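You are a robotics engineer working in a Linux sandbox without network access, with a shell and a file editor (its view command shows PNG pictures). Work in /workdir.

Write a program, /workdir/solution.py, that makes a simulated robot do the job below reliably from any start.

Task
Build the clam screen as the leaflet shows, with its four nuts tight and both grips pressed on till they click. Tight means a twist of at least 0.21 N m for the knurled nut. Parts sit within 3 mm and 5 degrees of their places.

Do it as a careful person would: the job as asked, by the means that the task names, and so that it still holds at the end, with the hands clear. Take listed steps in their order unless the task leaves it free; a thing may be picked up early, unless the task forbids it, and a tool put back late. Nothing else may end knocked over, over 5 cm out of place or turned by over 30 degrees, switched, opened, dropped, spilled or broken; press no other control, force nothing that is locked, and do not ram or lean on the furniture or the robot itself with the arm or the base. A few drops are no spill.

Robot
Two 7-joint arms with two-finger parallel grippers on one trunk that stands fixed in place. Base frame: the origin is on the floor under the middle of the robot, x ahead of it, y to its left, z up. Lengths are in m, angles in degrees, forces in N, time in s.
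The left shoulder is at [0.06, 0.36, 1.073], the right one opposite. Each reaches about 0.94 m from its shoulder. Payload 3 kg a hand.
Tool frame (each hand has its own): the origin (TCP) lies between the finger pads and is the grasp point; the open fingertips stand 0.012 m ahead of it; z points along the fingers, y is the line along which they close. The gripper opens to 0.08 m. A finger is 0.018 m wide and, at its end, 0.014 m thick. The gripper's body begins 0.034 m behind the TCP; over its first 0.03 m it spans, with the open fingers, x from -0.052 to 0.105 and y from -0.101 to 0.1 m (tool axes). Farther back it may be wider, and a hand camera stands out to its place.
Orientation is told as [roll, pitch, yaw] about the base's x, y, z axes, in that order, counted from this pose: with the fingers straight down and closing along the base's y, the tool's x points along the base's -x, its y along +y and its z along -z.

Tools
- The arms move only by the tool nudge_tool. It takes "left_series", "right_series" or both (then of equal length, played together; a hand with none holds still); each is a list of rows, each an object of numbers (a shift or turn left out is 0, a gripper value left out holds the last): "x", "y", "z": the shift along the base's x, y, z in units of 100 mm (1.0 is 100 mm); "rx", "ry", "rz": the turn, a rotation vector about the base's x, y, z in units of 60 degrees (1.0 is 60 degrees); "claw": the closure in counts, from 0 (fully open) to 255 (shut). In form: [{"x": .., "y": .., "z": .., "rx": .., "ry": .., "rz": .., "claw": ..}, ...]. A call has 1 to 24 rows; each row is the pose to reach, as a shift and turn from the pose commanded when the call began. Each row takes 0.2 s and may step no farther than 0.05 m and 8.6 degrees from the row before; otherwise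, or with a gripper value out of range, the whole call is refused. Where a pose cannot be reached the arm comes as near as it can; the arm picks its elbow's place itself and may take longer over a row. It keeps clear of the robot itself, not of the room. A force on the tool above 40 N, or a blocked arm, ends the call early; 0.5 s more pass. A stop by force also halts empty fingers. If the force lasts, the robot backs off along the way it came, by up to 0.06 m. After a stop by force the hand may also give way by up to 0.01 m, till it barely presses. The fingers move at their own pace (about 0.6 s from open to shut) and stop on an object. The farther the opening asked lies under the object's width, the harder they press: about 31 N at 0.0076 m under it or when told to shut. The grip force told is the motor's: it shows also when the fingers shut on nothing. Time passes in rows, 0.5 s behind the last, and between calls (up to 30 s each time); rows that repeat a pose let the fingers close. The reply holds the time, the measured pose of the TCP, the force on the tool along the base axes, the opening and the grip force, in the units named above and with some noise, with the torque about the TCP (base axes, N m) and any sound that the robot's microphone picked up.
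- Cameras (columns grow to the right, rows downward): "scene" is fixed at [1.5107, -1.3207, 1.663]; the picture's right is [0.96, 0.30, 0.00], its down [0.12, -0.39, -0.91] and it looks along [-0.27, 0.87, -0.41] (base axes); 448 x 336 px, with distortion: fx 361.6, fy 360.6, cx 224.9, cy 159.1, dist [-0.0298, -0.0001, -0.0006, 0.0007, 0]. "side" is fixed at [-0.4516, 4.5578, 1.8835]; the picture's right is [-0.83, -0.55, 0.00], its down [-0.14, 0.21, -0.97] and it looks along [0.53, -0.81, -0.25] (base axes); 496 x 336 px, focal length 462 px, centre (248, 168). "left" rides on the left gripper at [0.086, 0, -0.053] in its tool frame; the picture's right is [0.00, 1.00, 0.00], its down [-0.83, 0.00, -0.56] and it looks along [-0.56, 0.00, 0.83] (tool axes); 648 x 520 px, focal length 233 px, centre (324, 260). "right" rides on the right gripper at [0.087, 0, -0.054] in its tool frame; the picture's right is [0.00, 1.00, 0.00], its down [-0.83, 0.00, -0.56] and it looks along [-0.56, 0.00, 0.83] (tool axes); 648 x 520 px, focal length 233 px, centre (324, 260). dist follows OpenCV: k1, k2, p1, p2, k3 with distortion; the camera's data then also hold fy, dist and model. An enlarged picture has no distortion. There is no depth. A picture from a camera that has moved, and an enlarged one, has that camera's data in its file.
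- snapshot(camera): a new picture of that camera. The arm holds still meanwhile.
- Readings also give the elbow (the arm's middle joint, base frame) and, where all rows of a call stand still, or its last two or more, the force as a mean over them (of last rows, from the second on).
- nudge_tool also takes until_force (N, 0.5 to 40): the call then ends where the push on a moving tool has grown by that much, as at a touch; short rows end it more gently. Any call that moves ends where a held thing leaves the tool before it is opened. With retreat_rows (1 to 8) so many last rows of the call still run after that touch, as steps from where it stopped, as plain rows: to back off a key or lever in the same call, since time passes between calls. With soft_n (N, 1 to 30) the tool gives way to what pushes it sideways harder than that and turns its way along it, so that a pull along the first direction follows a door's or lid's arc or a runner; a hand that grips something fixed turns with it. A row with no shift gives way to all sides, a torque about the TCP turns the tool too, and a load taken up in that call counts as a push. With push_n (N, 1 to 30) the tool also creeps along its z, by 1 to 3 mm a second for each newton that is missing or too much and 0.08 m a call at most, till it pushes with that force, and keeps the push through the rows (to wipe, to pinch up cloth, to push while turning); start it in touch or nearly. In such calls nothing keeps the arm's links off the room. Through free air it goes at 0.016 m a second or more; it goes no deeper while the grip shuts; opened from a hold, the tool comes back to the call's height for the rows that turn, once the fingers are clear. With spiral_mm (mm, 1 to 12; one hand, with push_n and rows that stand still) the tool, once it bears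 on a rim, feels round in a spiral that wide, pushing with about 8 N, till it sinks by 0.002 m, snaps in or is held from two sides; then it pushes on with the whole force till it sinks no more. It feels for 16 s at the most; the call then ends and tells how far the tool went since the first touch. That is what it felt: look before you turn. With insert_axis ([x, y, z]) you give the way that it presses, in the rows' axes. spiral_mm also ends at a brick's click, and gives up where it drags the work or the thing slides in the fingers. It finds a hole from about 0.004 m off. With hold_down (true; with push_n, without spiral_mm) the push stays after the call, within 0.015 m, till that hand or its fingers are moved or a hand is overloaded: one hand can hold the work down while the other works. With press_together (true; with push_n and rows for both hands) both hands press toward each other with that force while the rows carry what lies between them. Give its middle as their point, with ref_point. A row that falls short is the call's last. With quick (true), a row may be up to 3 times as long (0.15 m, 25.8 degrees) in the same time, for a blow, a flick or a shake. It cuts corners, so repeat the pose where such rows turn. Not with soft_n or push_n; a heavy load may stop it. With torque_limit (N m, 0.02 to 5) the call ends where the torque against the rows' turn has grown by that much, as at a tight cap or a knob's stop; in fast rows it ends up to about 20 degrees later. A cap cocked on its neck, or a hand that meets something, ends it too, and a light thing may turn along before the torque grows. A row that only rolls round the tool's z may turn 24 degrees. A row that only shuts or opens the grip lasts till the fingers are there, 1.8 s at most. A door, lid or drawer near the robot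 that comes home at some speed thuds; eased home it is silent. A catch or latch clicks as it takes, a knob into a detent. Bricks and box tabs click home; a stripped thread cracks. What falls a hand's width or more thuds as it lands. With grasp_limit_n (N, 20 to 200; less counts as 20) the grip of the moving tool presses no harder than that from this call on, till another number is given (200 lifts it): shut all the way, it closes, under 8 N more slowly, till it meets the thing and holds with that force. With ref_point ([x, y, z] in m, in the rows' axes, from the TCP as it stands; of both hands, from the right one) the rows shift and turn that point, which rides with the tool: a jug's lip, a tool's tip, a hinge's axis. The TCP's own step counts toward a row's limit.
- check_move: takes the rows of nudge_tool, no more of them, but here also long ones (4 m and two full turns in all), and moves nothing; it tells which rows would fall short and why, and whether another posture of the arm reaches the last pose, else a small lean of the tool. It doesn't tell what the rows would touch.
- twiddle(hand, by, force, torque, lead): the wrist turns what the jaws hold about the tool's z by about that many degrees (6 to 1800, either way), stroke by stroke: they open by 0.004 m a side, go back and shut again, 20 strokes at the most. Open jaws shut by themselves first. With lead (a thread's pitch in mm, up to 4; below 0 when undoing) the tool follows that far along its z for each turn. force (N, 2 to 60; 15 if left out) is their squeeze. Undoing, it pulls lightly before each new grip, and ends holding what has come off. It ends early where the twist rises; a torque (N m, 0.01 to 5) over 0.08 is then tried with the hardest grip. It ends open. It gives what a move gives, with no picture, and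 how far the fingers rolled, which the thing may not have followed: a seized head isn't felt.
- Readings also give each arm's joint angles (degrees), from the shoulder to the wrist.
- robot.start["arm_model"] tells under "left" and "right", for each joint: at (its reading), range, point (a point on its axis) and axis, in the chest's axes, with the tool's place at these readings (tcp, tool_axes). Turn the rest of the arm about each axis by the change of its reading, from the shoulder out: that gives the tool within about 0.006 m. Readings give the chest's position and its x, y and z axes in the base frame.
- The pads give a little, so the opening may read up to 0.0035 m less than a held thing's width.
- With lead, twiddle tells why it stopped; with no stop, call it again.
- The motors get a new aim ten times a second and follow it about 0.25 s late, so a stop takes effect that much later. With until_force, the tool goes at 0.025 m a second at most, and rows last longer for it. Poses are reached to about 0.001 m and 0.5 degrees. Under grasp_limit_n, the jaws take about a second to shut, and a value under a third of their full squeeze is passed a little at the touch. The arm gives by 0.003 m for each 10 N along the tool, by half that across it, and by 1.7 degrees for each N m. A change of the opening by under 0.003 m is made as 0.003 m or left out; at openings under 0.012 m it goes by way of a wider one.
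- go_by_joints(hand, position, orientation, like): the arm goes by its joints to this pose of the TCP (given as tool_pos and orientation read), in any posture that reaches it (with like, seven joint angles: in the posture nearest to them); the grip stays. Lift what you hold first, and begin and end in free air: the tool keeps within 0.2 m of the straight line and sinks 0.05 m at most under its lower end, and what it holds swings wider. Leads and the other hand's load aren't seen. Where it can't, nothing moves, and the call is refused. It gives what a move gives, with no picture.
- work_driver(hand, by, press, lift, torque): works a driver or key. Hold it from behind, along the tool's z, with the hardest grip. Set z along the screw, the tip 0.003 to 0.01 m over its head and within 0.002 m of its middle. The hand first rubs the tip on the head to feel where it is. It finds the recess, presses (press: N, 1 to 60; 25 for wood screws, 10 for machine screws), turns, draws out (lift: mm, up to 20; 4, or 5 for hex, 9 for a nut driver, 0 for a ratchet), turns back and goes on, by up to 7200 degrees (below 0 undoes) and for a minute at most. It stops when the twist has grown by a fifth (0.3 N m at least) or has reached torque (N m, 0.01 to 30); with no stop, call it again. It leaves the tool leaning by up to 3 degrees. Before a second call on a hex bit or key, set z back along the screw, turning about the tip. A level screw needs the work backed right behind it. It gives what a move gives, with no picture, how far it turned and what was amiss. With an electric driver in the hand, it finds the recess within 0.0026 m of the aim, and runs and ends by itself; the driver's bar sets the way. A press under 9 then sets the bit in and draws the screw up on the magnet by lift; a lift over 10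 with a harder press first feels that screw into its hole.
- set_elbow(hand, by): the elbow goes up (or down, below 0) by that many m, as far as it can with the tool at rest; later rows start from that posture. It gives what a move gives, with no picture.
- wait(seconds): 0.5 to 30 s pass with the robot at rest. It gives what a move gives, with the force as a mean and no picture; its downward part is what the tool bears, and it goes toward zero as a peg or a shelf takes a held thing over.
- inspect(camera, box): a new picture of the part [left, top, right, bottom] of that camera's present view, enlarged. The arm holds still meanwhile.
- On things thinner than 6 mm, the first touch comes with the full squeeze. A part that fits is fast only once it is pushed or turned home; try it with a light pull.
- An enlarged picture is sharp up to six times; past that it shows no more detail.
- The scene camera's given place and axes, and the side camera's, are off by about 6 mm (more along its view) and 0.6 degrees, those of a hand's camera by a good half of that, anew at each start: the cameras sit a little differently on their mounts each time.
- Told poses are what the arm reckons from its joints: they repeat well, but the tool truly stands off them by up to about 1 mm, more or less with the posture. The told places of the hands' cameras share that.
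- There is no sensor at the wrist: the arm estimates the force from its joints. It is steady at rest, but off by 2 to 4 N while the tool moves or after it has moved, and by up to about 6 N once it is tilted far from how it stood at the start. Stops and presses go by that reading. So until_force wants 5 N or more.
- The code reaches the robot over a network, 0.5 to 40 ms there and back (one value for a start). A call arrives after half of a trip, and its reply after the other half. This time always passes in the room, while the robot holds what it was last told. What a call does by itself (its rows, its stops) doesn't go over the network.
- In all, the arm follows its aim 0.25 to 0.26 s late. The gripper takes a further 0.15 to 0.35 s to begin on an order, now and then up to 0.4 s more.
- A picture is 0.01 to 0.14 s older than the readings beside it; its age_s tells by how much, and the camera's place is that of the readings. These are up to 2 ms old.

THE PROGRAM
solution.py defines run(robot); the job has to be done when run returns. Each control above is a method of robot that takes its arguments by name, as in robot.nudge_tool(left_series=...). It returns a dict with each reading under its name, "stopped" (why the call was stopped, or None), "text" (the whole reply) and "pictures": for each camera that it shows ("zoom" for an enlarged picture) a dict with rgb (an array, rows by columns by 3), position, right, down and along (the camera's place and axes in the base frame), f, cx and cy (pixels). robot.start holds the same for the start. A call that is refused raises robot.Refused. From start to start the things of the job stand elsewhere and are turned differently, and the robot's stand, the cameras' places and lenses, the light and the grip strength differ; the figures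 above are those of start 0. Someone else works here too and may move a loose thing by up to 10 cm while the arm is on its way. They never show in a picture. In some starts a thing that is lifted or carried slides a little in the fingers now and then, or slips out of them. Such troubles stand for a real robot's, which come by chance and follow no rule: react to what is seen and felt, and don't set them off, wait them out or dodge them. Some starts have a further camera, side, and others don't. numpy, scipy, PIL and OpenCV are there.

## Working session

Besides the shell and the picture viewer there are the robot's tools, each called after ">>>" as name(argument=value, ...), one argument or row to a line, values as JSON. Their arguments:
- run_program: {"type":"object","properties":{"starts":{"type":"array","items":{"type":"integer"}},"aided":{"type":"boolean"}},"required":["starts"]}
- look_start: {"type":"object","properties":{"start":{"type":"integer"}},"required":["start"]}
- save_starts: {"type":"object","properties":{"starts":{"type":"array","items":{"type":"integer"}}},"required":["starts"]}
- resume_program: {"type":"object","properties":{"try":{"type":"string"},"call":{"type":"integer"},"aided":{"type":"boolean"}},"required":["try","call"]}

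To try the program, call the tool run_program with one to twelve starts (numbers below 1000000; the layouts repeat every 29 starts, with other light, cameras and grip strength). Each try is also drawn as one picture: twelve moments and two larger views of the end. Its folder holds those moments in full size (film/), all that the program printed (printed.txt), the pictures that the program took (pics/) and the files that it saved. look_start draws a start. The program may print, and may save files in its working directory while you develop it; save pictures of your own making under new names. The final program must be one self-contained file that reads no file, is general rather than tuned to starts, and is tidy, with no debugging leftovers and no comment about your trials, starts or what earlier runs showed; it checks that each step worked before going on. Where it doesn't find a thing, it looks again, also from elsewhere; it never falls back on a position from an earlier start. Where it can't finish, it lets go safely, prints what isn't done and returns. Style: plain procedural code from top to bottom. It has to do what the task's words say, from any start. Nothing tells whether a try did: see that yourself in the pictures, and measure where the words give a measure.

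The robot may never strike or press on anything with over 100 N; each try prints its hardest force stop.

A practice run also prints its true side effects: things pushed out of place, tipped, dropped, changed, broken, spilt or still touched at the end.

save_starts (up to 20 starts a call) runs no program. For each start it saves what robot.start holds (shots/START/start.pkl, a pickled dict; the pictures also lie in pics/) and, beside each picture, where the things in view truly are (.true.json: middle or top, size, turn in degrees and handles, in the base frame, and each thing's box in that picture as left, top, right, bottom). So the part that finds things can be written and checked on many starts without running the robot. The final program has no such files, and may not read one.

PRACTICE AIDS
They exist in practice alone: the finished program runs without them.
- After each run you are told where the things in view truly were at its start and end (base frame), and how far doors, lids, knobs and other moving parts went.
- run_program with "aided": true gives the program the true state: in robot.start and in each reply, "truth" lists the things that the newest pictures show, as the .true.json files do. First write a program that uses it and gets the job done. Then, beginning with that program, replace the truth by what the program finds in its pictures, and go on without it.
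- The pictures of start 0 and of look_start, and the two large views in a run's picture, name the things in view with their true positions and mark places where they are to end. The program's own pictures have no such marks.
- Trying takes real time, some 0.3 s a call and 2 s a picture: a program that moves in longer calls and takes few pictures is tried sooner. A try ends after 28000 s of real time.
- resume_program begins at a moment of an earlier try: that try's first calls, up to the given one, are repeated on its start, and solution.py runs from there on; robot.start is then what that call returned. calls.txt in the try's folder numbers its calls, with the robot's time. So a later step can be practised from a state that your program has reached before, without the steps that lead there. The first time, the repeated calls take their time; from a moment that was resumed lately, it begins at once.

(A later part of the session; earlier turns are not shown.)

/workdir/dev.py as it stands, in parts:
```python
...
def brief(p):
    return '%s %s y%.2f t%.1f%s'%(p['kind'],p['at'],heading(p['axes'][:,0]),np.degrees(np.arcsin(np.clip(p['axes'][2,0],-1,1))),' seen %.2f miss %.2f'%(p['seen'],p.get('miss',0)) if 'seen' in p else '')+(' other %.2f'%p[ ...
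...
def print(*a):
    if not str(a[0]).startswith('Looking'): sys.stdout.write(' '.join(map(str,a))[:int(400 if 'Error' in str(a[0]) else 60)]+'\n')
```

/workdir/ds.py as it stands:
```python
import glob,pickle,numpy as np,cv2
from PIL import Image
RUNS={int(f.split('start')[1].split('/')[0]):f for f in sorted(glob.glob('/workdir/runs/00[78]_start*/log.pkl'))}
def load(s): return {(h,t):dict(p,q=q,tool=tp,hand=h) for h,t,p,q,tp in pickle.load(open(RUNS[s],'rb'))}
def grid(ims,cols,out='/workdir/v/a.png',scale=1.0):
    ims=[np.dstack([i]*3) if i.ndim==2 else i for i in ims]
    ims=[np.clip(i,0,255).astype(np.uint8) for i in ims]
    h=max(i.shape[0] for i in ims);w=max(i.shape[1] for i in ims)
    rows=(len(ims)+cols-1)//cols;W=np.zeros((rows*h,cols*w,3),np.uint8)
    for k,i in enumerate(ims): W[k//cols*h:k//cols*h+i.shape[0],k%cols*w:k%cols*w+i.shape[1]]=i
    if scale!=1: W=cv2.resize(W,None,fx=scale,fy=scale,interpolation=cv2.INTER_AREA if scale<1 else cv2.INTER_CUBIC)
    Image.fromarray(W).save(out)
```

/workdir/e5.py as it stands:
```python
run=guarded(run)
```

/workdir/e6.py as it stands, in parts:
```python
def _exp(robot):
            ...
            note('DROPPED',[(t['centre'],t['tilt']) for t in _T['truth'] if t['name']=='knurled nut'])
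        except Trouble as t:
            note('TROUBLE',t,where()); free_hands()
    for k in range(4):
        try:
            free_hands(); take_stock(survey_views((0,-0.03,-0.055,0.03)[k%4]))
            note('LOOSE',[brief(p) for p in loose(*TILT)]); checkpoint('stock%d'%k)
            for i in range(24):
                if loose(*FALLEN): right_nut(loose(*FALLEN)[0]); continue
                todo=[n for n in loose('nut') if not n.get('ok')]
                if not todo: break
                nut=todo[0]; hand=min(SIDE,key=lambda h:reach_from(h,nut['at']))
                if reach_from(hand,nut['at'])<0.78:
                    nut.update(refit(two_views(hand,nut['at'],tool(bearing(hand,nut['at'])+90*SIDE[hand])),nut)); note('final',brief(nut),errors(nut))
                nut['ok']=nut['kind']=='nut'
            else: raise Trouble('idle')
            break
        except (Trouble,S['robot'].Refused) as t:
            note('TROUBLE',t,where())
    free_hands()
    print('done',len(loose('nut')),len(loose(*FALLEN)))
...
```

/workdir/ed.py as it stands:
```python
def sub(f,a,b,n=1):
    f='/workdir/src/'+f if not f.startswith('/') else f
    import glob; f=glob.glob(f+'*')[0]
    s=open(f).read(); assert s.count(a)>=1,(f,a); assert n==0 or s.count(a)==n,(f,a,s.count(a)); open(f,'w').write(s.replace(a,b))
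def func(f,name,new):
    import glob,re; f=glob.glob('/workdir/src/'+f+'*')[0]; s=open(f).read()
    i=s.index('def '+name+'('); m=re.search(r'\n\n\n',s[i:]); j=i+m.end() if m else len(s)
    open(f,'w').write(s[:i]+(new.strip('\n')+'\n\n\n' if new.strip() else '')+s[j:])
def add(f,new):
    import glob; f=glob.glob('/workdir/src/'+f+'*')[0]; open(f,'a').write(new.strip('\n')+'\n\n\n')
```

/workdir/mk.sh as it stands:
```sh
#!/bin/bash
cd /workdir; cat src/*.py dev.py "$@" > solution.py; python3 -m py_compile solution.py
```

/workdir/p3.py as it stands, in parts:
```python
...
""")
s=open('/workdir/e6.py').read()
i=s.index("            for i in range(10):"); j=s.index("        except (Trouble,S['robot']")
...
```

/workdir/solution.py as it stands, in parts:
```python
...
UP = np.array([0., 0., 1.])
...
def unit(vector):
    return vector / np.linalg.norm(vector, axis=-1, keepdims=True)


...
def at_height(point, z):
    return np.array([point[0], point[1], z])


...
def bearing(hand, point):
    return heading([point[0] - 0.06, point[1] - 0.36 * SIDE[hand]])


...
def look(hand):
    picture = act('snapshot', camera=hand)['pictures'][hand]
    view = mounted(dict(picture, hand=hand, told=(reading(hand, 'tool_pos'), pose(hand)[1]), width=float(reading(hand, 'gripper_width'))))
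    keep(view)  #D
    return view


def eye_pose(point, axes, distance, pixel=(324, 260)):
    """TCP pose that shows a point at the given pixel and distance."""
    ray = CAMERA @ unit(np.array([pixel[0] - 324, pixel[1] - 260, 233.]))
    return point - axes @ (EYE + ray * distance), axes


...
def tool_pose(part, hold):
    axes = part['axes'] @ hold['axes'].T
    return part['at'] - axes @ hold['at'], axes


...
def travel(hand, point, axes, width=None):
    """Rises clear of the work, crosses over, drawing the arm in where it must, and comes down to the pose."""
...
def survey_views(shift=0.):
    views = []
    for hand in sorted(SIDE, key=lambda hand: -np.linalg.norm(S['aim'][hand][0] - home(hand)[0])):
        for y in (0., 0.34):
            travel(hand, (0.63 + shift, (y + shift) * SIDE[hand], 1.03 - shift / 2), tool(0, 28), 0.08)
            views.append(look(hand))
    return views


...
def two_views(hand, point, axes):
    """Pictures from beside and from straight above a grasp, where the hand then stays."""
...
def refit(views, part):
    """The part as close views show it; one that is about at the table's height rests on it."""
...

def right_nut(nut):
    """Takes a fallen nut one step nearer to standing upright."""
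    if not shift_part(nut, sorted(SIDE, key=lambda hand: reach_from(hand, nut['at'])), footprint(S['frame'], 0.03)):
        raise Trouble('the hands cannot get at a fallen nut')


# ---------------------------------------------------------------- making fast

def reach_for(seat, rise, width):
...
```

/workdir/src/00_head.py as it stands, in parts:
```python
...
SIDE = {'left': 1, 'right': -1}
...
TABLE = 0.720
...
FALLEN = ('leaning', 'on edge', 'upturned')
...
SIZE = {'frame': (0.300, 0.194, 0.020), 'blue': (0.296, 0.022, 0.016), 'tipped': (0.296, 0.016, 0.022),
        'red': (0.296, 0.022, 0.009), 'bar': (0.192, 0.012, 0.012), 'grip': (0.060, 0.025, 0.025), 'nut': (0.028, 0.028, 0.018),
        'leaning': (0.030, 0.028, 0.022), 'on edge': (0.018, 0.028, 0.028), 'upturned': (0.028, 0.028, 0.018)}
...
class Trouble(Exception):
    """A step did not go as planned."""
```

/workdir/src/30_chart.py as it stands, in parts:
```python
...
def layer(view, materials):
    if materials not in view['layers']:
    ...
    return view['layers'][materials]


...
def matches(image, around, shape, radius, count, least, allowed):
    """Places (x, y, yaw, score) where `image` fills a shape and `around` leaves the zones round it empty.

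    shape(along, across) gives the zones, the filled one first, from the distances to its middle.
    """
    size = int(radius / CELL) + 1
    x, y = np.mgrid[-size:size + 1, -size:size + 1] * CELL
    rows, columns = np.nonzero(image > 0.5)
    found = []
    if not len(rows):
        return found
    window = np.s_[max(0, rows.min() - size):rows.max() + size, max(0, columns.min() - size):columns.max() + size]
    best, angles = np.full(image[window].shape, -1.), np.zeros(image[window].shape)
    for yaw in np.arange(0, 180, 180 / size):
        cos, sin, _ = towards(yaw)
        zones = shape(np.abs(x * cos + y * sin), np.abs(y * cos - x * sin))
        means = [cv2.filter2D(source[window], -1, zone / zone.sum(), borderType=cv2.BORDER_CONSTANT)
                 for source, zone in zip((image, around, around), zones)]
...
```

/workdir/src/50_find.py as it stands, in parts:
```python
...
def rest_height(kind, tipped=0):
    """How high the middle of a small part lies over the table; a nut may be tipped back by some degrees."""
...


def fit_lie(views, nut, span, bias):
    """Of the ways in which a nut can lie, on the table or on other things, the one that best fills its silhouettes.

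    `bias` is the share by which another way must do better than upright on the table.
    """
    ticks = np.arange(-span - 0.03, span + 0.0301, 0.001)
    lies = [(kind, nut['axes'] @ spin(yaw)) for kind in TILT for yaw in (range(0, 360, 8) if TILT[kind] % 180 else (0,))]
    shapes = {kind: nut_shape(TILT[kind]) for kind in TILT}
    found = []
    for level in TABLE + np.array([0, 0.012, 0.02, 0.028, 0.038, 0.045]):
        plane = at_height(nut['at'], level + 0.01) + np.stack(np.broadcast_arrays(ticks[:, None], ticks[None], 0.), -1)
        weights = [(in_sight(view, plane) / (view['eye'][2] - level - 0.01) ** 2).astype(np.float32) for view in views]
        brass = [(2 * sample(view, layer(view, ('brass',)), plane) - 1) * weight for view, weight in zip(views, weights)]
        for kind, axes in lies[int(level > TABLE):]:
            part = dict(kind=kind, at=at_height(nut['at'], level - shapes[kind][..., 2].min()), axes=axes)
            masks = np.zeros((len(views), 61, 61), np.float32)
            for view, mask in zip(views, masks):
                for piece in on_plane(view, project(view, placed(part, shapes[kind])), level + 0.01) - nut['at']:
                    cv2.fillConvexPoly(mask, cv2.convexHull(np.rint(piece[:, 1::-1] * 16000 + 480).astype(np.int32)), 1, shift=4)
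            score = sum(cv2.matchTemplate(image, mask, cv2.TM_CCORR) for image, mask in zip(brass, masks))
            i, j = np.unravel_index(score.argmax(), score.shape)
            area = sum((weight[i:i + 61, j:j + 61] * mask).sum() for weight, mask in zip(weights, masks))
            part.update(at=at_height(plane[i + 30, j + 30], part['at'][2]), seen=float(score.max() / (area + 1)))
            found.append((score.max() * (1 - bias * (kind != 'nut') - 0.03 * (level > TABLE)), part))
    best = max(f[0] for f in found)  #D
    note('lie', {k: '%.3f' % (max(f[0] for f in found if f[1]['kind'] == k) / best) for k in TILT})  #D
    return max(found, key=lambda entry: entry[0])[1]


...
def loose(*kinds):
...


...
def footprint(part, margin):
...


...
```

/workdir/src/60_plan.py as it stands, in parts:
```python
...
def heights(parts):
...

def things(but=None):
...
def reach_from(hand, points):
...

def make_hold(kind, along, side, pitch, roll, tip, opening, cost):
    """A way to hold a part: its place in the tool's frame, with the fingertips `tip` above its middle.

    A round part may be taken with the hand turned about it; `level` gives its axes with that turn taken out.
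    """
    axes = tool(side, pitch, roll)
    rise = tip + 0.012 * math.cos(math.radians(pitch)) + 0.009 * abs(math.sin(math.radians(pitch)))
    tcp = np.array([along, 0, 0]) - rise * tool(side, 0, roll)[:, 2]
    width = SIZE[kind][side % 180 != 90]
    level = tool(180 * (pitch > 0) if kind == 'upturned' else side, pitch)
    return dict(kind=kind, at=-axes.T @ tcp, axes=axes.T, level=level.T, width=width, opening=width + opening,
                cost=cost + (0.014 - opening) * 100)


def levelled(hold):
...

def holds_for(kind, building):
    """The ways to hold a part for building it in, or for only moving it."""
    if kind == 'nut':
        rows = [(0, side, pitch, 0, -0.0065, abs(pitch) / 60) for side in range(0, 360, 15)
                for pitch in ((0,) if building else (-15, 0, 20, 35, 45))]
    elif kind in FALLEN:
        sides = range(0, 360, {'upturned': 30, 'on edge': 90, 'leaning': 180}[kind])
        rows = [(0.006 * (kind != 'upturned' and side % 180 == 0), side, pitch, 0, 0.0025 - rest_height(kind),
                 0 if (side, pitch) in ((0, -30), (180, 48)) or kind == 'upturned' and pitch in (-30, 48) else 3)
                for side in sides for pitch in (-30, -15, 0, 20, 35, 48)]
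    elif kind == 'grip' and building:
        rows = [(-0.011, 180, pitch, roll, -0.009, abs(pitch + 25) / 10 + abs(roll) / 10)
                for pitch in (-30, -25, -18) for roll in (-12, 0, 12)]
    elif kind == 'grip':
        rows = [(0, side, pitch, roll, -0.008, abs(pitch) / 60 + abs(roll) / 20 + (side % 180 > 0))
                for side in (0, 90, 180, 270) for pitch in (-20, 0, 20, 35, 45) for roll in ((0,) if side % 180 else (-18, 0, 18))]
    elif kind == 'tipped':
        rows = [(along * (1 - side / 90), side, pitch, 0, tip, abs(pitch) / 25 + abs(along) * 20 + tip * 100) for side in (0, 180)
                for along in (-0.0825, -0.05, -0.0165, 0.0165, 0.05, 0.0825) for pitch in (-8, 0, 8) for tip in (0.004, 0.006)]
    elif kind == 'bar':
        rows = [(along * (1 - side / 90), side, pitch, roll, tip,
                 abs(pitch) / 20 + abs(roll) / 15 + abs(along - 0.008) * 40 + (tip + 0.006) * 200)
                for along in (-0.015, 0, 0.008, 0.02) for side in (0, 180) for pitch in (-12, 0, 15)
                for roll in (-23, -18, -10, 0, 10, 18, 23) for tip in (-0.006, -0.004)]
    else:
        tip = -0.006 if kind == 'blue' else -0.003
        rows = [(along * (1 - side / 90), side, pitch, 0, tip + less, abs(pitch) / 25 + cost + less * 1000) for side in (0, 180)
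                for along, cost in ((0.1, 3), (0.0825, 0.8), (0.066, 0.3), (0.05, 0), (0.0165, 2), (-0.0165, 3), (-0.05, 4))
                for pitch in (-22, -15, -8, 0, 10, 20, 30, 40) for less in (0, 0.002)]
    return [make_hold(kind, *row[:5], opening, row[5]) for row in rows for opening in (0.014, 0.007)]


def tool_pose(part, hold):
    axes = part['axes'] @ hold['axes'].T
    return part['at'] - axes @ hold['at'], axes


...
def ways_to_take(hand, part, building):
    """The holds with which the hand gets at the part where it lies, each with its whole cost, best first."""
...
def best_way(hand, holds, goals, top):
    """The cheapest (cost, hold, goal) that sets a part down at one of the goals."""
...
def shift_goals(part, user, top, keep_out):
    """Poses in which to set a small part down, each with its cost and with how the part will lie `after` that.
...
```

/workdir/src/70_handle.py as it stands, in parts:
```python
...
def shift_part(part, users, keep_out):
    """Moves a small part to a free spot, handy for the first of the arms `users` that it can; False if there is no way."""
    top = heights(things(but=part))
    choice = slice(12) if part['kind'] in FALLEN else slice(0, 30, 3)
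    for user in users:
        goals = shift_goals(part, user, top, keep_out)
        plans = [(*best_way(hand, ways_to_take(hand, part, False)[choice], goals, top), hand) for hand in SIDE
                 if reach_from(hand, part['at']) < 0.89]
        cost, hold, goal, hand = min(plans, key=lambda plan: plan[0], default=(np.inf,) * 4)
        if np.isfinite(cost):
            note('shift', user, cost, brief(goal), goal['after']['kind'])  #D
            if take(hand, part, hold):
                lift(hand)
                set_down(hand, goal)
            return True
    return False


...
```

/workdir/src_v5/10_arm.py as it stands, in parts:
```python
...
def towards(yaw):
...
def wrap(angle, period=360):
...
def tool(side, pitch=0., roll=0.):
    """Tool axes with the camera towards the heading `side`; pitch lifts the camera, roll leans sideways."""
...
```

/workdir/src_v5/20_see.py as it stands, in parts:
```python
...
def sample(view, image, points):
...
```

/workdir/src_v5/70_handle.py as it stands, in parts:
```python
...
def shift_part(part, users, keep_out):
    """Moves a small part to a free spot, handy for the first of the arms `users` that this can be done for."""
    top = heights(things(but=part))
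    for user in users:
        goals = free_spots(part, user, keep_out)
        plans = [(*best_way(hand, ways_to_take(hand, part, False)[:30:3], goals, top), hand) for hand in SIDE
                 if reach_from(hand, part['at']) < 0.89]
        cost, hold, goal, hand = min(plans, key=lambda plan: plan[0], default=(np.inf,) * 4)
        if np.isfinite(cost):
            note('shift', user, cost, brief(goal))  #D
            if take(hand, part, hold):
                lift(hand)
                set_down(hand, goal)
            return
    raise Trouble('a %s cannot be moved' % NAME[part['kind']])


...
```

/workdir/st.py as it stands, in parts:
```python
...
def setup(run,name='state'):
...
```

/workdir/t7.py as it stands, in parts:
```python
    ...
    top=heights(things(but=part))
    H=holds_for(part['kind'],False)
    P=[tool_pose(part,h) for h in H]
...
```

View /workdir/v/a.png

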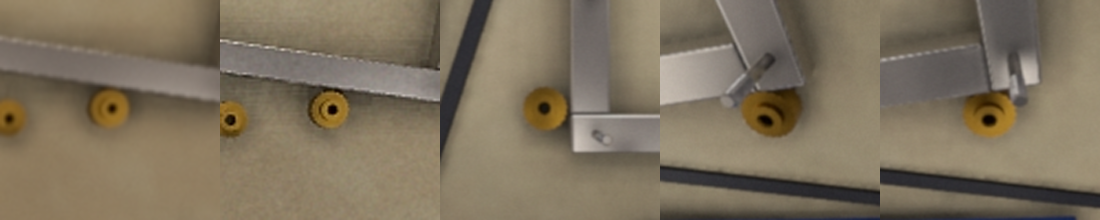

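```bash
cd /workdir && cat > p4.py <<'EOF'
from ed import *
func('60','make_hold','''
def make_hold(kind, along, side, pitch, roll, tip, opening, cost):
    """A way to hold a part: its place in the tool's frame, with the fingertips `tip` above its middle and `along` to the camera's side.

    A round part may be taken with the hand turned about it; `level` gives its axes with that turn taken out.
    """
    axes = tool(side, pitch, roll)
    rise = tip + 0.012 * math.cos(math.radians(pitch)) + 0.009 * abs(math.sin(math.radians(pitch)))
    tcp = along * towards(side) - rise * tool(side, 0, roll)[:, 2]
    square = {'nut': side, 'upturned': 180 * (pitch > 0)}.get(kind, side - wrap(side, 90))
    width = SIZE[kind][int(square % 180 != 90)]
    return dict(kind=kind, at=-axes.T @ tcp, axes=axes.T, level=tool(square, pitch).T, width=width, opening=width + opening,
                cost=cost + (0.014 - opening) * 100)
''')
func('60','holds_for','''
def holds_for(kind, building):
    """The ways to hold a part for building it in, or for only moving it."""
    if kind == 'nut' and building:
        rows = [(0, side, 0, 0, -0.0065, 0) for side in range(0, 360, 15)]
    elif kind == 'nut':
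        rows = [(along, side, pitch, 0, -0.0065, abs(pitch) / 60 + abs(along) * 250)
                for along in (-0.004, 0, 0.004) for side in range(0, 360, 10) for pitch in (-15, 0, 20, 35, 45)]
    elif kind == 'upturned':
        rows = [(along, side, pitch, 0, -0.0065, 3 * (-30 < pitch < 48) + abs(along) * 250)
                for along in (-0.004, 0, 0.004) for side in range(0, 360, 10) for pitch in (-30, -15, 0, 20, 35, 48)]
    elif kind in FALLEN:
        rows = [(along + 0.006 * towards(side)[0], side + askew, pitch, 0, 0.0025 - rest_height(kind),
                 3 * ((side, pitch) not in ((0, -30), (180, 48))) + abs(askew) / 8 + abs(along) * 500)
                for along in (-0.004, 0, 0.004) for side in range(0, 360, 90 if kind == 'on edge' else 180)
                for askew in range(-24, 25, 8) for pitch in (-30, -15, 0, 20, 35, 48)]
    elif kind == 'grip' and building:
        rows = [(0.011, 180, pitch, roll, -0.009, abs(pitch + 25) / 10 + abs(roll) / 10)
                for pitch in (-30, -25, -18) for roll in (-12, 0, 12)]
    elif kind == 'grip':
        rows = [(0, side, pitch, roll, -0.008, abs(pitch) / 60 + abs(roll) / 20 + (side % 180 > 0))
                for side in (0, 90, 180, 270) for pitch in (-20, 0, 20, 35, 45) for roll in ((0,) if side % 180 else (-18, 0, 18))]
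    elif kind == 'tipped':
        rows = [(along, side, pitch, 0, tip, abs(pitch) / 25 + abs(along) * 20 + tip * 100) for side in (0, 180)
                for along in (-0.0825, -0.05, -0.0165, 0.0165, 0.05, 0.0825) for pitch in (-8, 0, 8) for tip in (0.004, 0.006)]
    elif kind == 'bar':
        rows = [(along, side, pitch, roll, tip, abs(pitch) / 20 + abs(roll) / 15 + abs(along - 0.008) * 40 + (tip + 0.006) * 200)
                for along in (-0.015, 0, 0.008, 0.02) for side in (0, 180) for pitch in (-12, 0, 15)
                for roll in (-23, -18, -10, 0, 10, 18, 23) for tip in (-0.006, -0.004)]
    else:
        tip = -0.006 if kind == 'blue' else -0.003
        rows = [(along, side, pitch, 0, tip + less, abs(pitch) / 25 + cost + less * 1000) for side in (0, 180)
                for along, cost in ((0.1, 3), (0.0825, 0.8), (0.066, 0.3), (0.05, 0), (0.0165, 2), (-0.0165, 3), (-0.05, 4))
                for pitch in (-22, -15, -8, 0, 10, 20, 30, 40) for less in (0, 0.002)]
    return [make_hold(kind, *row[:5], opening, row[5]) for row in rows for opening in (0.014, 0.007)]
''')
sub('50',"""        brass = [(2 * sample(view, layer(view, ('brass',)), plane) - 1) * weight for view, weight in zip(views, weights)]
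""","""        brass = [sample(view, image, plane) * weight for view, image, weight in zip(views, evidence, weights)]
""")
sub('50',"""    found = []
    for level in TABLE""","""    evidence = [layer(view, ('brass',)) - (1 - layer(view, ('brass',))) * (1 - 0.7 * layer(view, ('steel', 'blue', 'red')))
                for view in views]
    found = []
    for level in TABLE""")
sub('70',"    choice = slice(12) if part['kind'] in FALLEN else slice(0, 30, 3)\n","")
sub('70',"ways_to_take(hand, part, False)[choice]","ways_to_take(hand, part, False)[:30:3]")
func('80','right_nut','''
def right_nut():
    """Takes a fallen nut one step nearer to standing upright."""
    for nut in loose(*FALLEN):
        if shift_part(nut, sorted(SIDE, key=lambda hand: reach_from(hand, nut['at'])), footprint(S['frame'], 0.03)):
            return
    raise Trouble('the hands cannot get at a fallen nut')
''')
sub('90',"right_nut(loose(*FALLEN)[0])","right_nut()")
sub('/workdir/e6.py',"right_nut(loose(*FALLEN)[0])","right_nut()")
EOF
python3 p4.py; cat > t8.py <<'EOF'
from st import *
import time
for run_,nm in (('027_start9','stock0'),('027_start25','stock1'),('027_start12','stock0'),('027_start26','stock0')):
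    g,S,V=setup(run_,nm); g['note']=lambda *a:None
    globals().update({k:v for k,v in g.items() if not k.startswith('__') and k not in ('views','run')})
    if '25' in run_:
        part=[p for p in loose(*FALLEN) if abs(p['at'][0]-0.7)<0.005][0]
        part.update(fit_lie(V[42:45],part,0.03,0)); print(brief(part)); print(brief(fit_lie(V[35:39],part,0.02,0.03)))
    for part in loose(*FALLEN):
        t=time.time()
        top=heights(things(but=part)); user=min(SIDE,key=lambda h:reach_from(h,part['at']))
        goals=shift_goals(part,user,top,footprint(S['frame'],0.03))
        W=ways_to_take(user,part,False); c,h,go=best_way(user,W[:30:3],goals,top)
        print(run_,brief(part),len(W),'%.1f'%c,go and go['after']['kind'],h and h['at'],'%.1fs'%(time.time()-t))
EOF
python3 t8.py
```

```text
027_start9 upturned [ 0.6781 -0.1242  0.729 ] y0.00 t-0.0 seen 0.89 miss 0.00 8 14.2 upturned [-0.004   0.      0.0055] 0.7s
027_start9 upturned [ 0.6706 -0.0489  0.729 ] y0.00 t-0.0 seen 0.85 miss 0.00 422 3.3 on edge [-0.0061  0.      0.0055] 1.1s
027_start9 upturned [0.8831 0.4763 0.729 ] y-0.00 t0.0 seen 0.81 miss 0.00 298 3.1 on edge [0.0042 0.     0.0073] 1.4s
upturned [0.7004 0.0903 0.729 ] y96.00 t-0.0 seen 0.76 miss 0.00
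leaning [0.7004 0.0873 0.7311] y96.00 t-0.0 seen 0.58 miss 0.00
027_start25 upturned [ 0.6792 -0.2581  0.729 ] y0.00 t0.0 seen 0.73 miss 0.00 467 7.9 on edge [0.0042 0.     0.0073] 1.1s
027_start25 upturned [0.7004 0.0903 0.729 ] y96.00 t-0.0 seen 0.76 miss 0.00 14 13.4 upturned [0.0019 0.     0.0072] 0.7s
027_start12 on edge [0.852  0.4075 0.7335] y72.00 t0.0 seen 0.86 miss 0.00 432 14.2 on edge [0.0019 0.     0.0034] 1.2s
027_start12 upturned [ 0.6826 -0.3104  0.729 ] y0.00 t-0.0 seen 0.86 miss 0.00 120 2.8 on edge [0.0042 0.     0.0073] 0.9s
027_start26 leaning [ 0.7062 -0.6413  0.7311] y96.00 t-0.0 seen 0.89 miss 0.00 394 2.4 nut [-0.0005  0.      0.0085] 1.0s
027_start26 on edge [0.8255 0.4186 0.7335] y16.00 t-0.0 seen 0.80 miss 0.00 594 13.7 on edge [-0.0011 -0.      0.0032] 1.3s
027_start26 on edge [0.69   0.0776 0.7335] y-16.00 t0.0 seen 0.69 miss 0.00 232 13.5 on edge [0.0008 0.     0.0028] 1.0s
```

```bash
cd /workdir && cat > p5.py <<'EOF'
from ed import *
func('70','two_views','''
def close_views(hand, part, point, axes):
    """Pictures from beside and from straight above a grasp, where the hand then stays; first one straight down on a fallen nut."""
    above = point + UP * 0.085
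    aside = unit(at_height(axes[:, 1], 0)) * 0.07
    behind = above - at_height(axes[:, 2], 0) * 0.06
    poses = [(min(behind + aside, behind - aside, key=lambda p: reach_from(hand, p)), axes), (above, axes)]
    if part['kind'] in FALLEN:
        poses.insert(0, eye_pose(part['at'], tool(bearing(hand, point) + 20 * SIDE[hand], 35), 0.2))
    views = []
    for spot in poses:
        travel(hand, *spot, 0.08)
        views.append(look(hand))
    return views
''')
sub('70',"""    views = []
    if part['kind'] in FALLEN:
        travel(hand, *eye_pose(part['at'], tool(bearing(hand, part['at']) + 20 * SIDE[hand], 35), 0.2), 0.08)
        views.append(look(hand))
    found = refit(views + two_views(hand, *tool_pose(part, hold)), part)
""","""    found = refit(close_views(hand, part, *tool_pose(part, hold)), part)
""")
func('80','right_nut','''
def right_nut(nut):
    """Takes a fallen nut one step nearer to standing upright or, seeing no way to, looks at it more closely."""
    hands = sorted(SIDE, key=lambda hand: reach_from(hand, nut['at']))
    if not shift_part(nut, hands, footprint(S['frame'], 0.03)):
        axes = tool(bearing(hands[0], nut['at']) + 30 * SIDE[hands[0]], 25)
        nut.update(refit(close_views(hands[0], nut, nut['at'], axes), nut))
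''')
sub('90',"right_nut()","right_nut(loose(*FALLEN)[0])")
sub('/workdir/e6.py',"right_nut()","right_nut(loose(*FALLEN)[0])")
sub('/workdir/e6.py',"two_views(hand,","close_views(hand,nut,")
EOF
python3 p5.py && ./mk.sh e5.py && python3 -m pyflakes solution.py 2>/dev/null | head; python3 -c "import ast;ast.parse(open('solution.py').read())"; rm -rf src_v5; cp -r src src_v5
```

```text
(no output)
```

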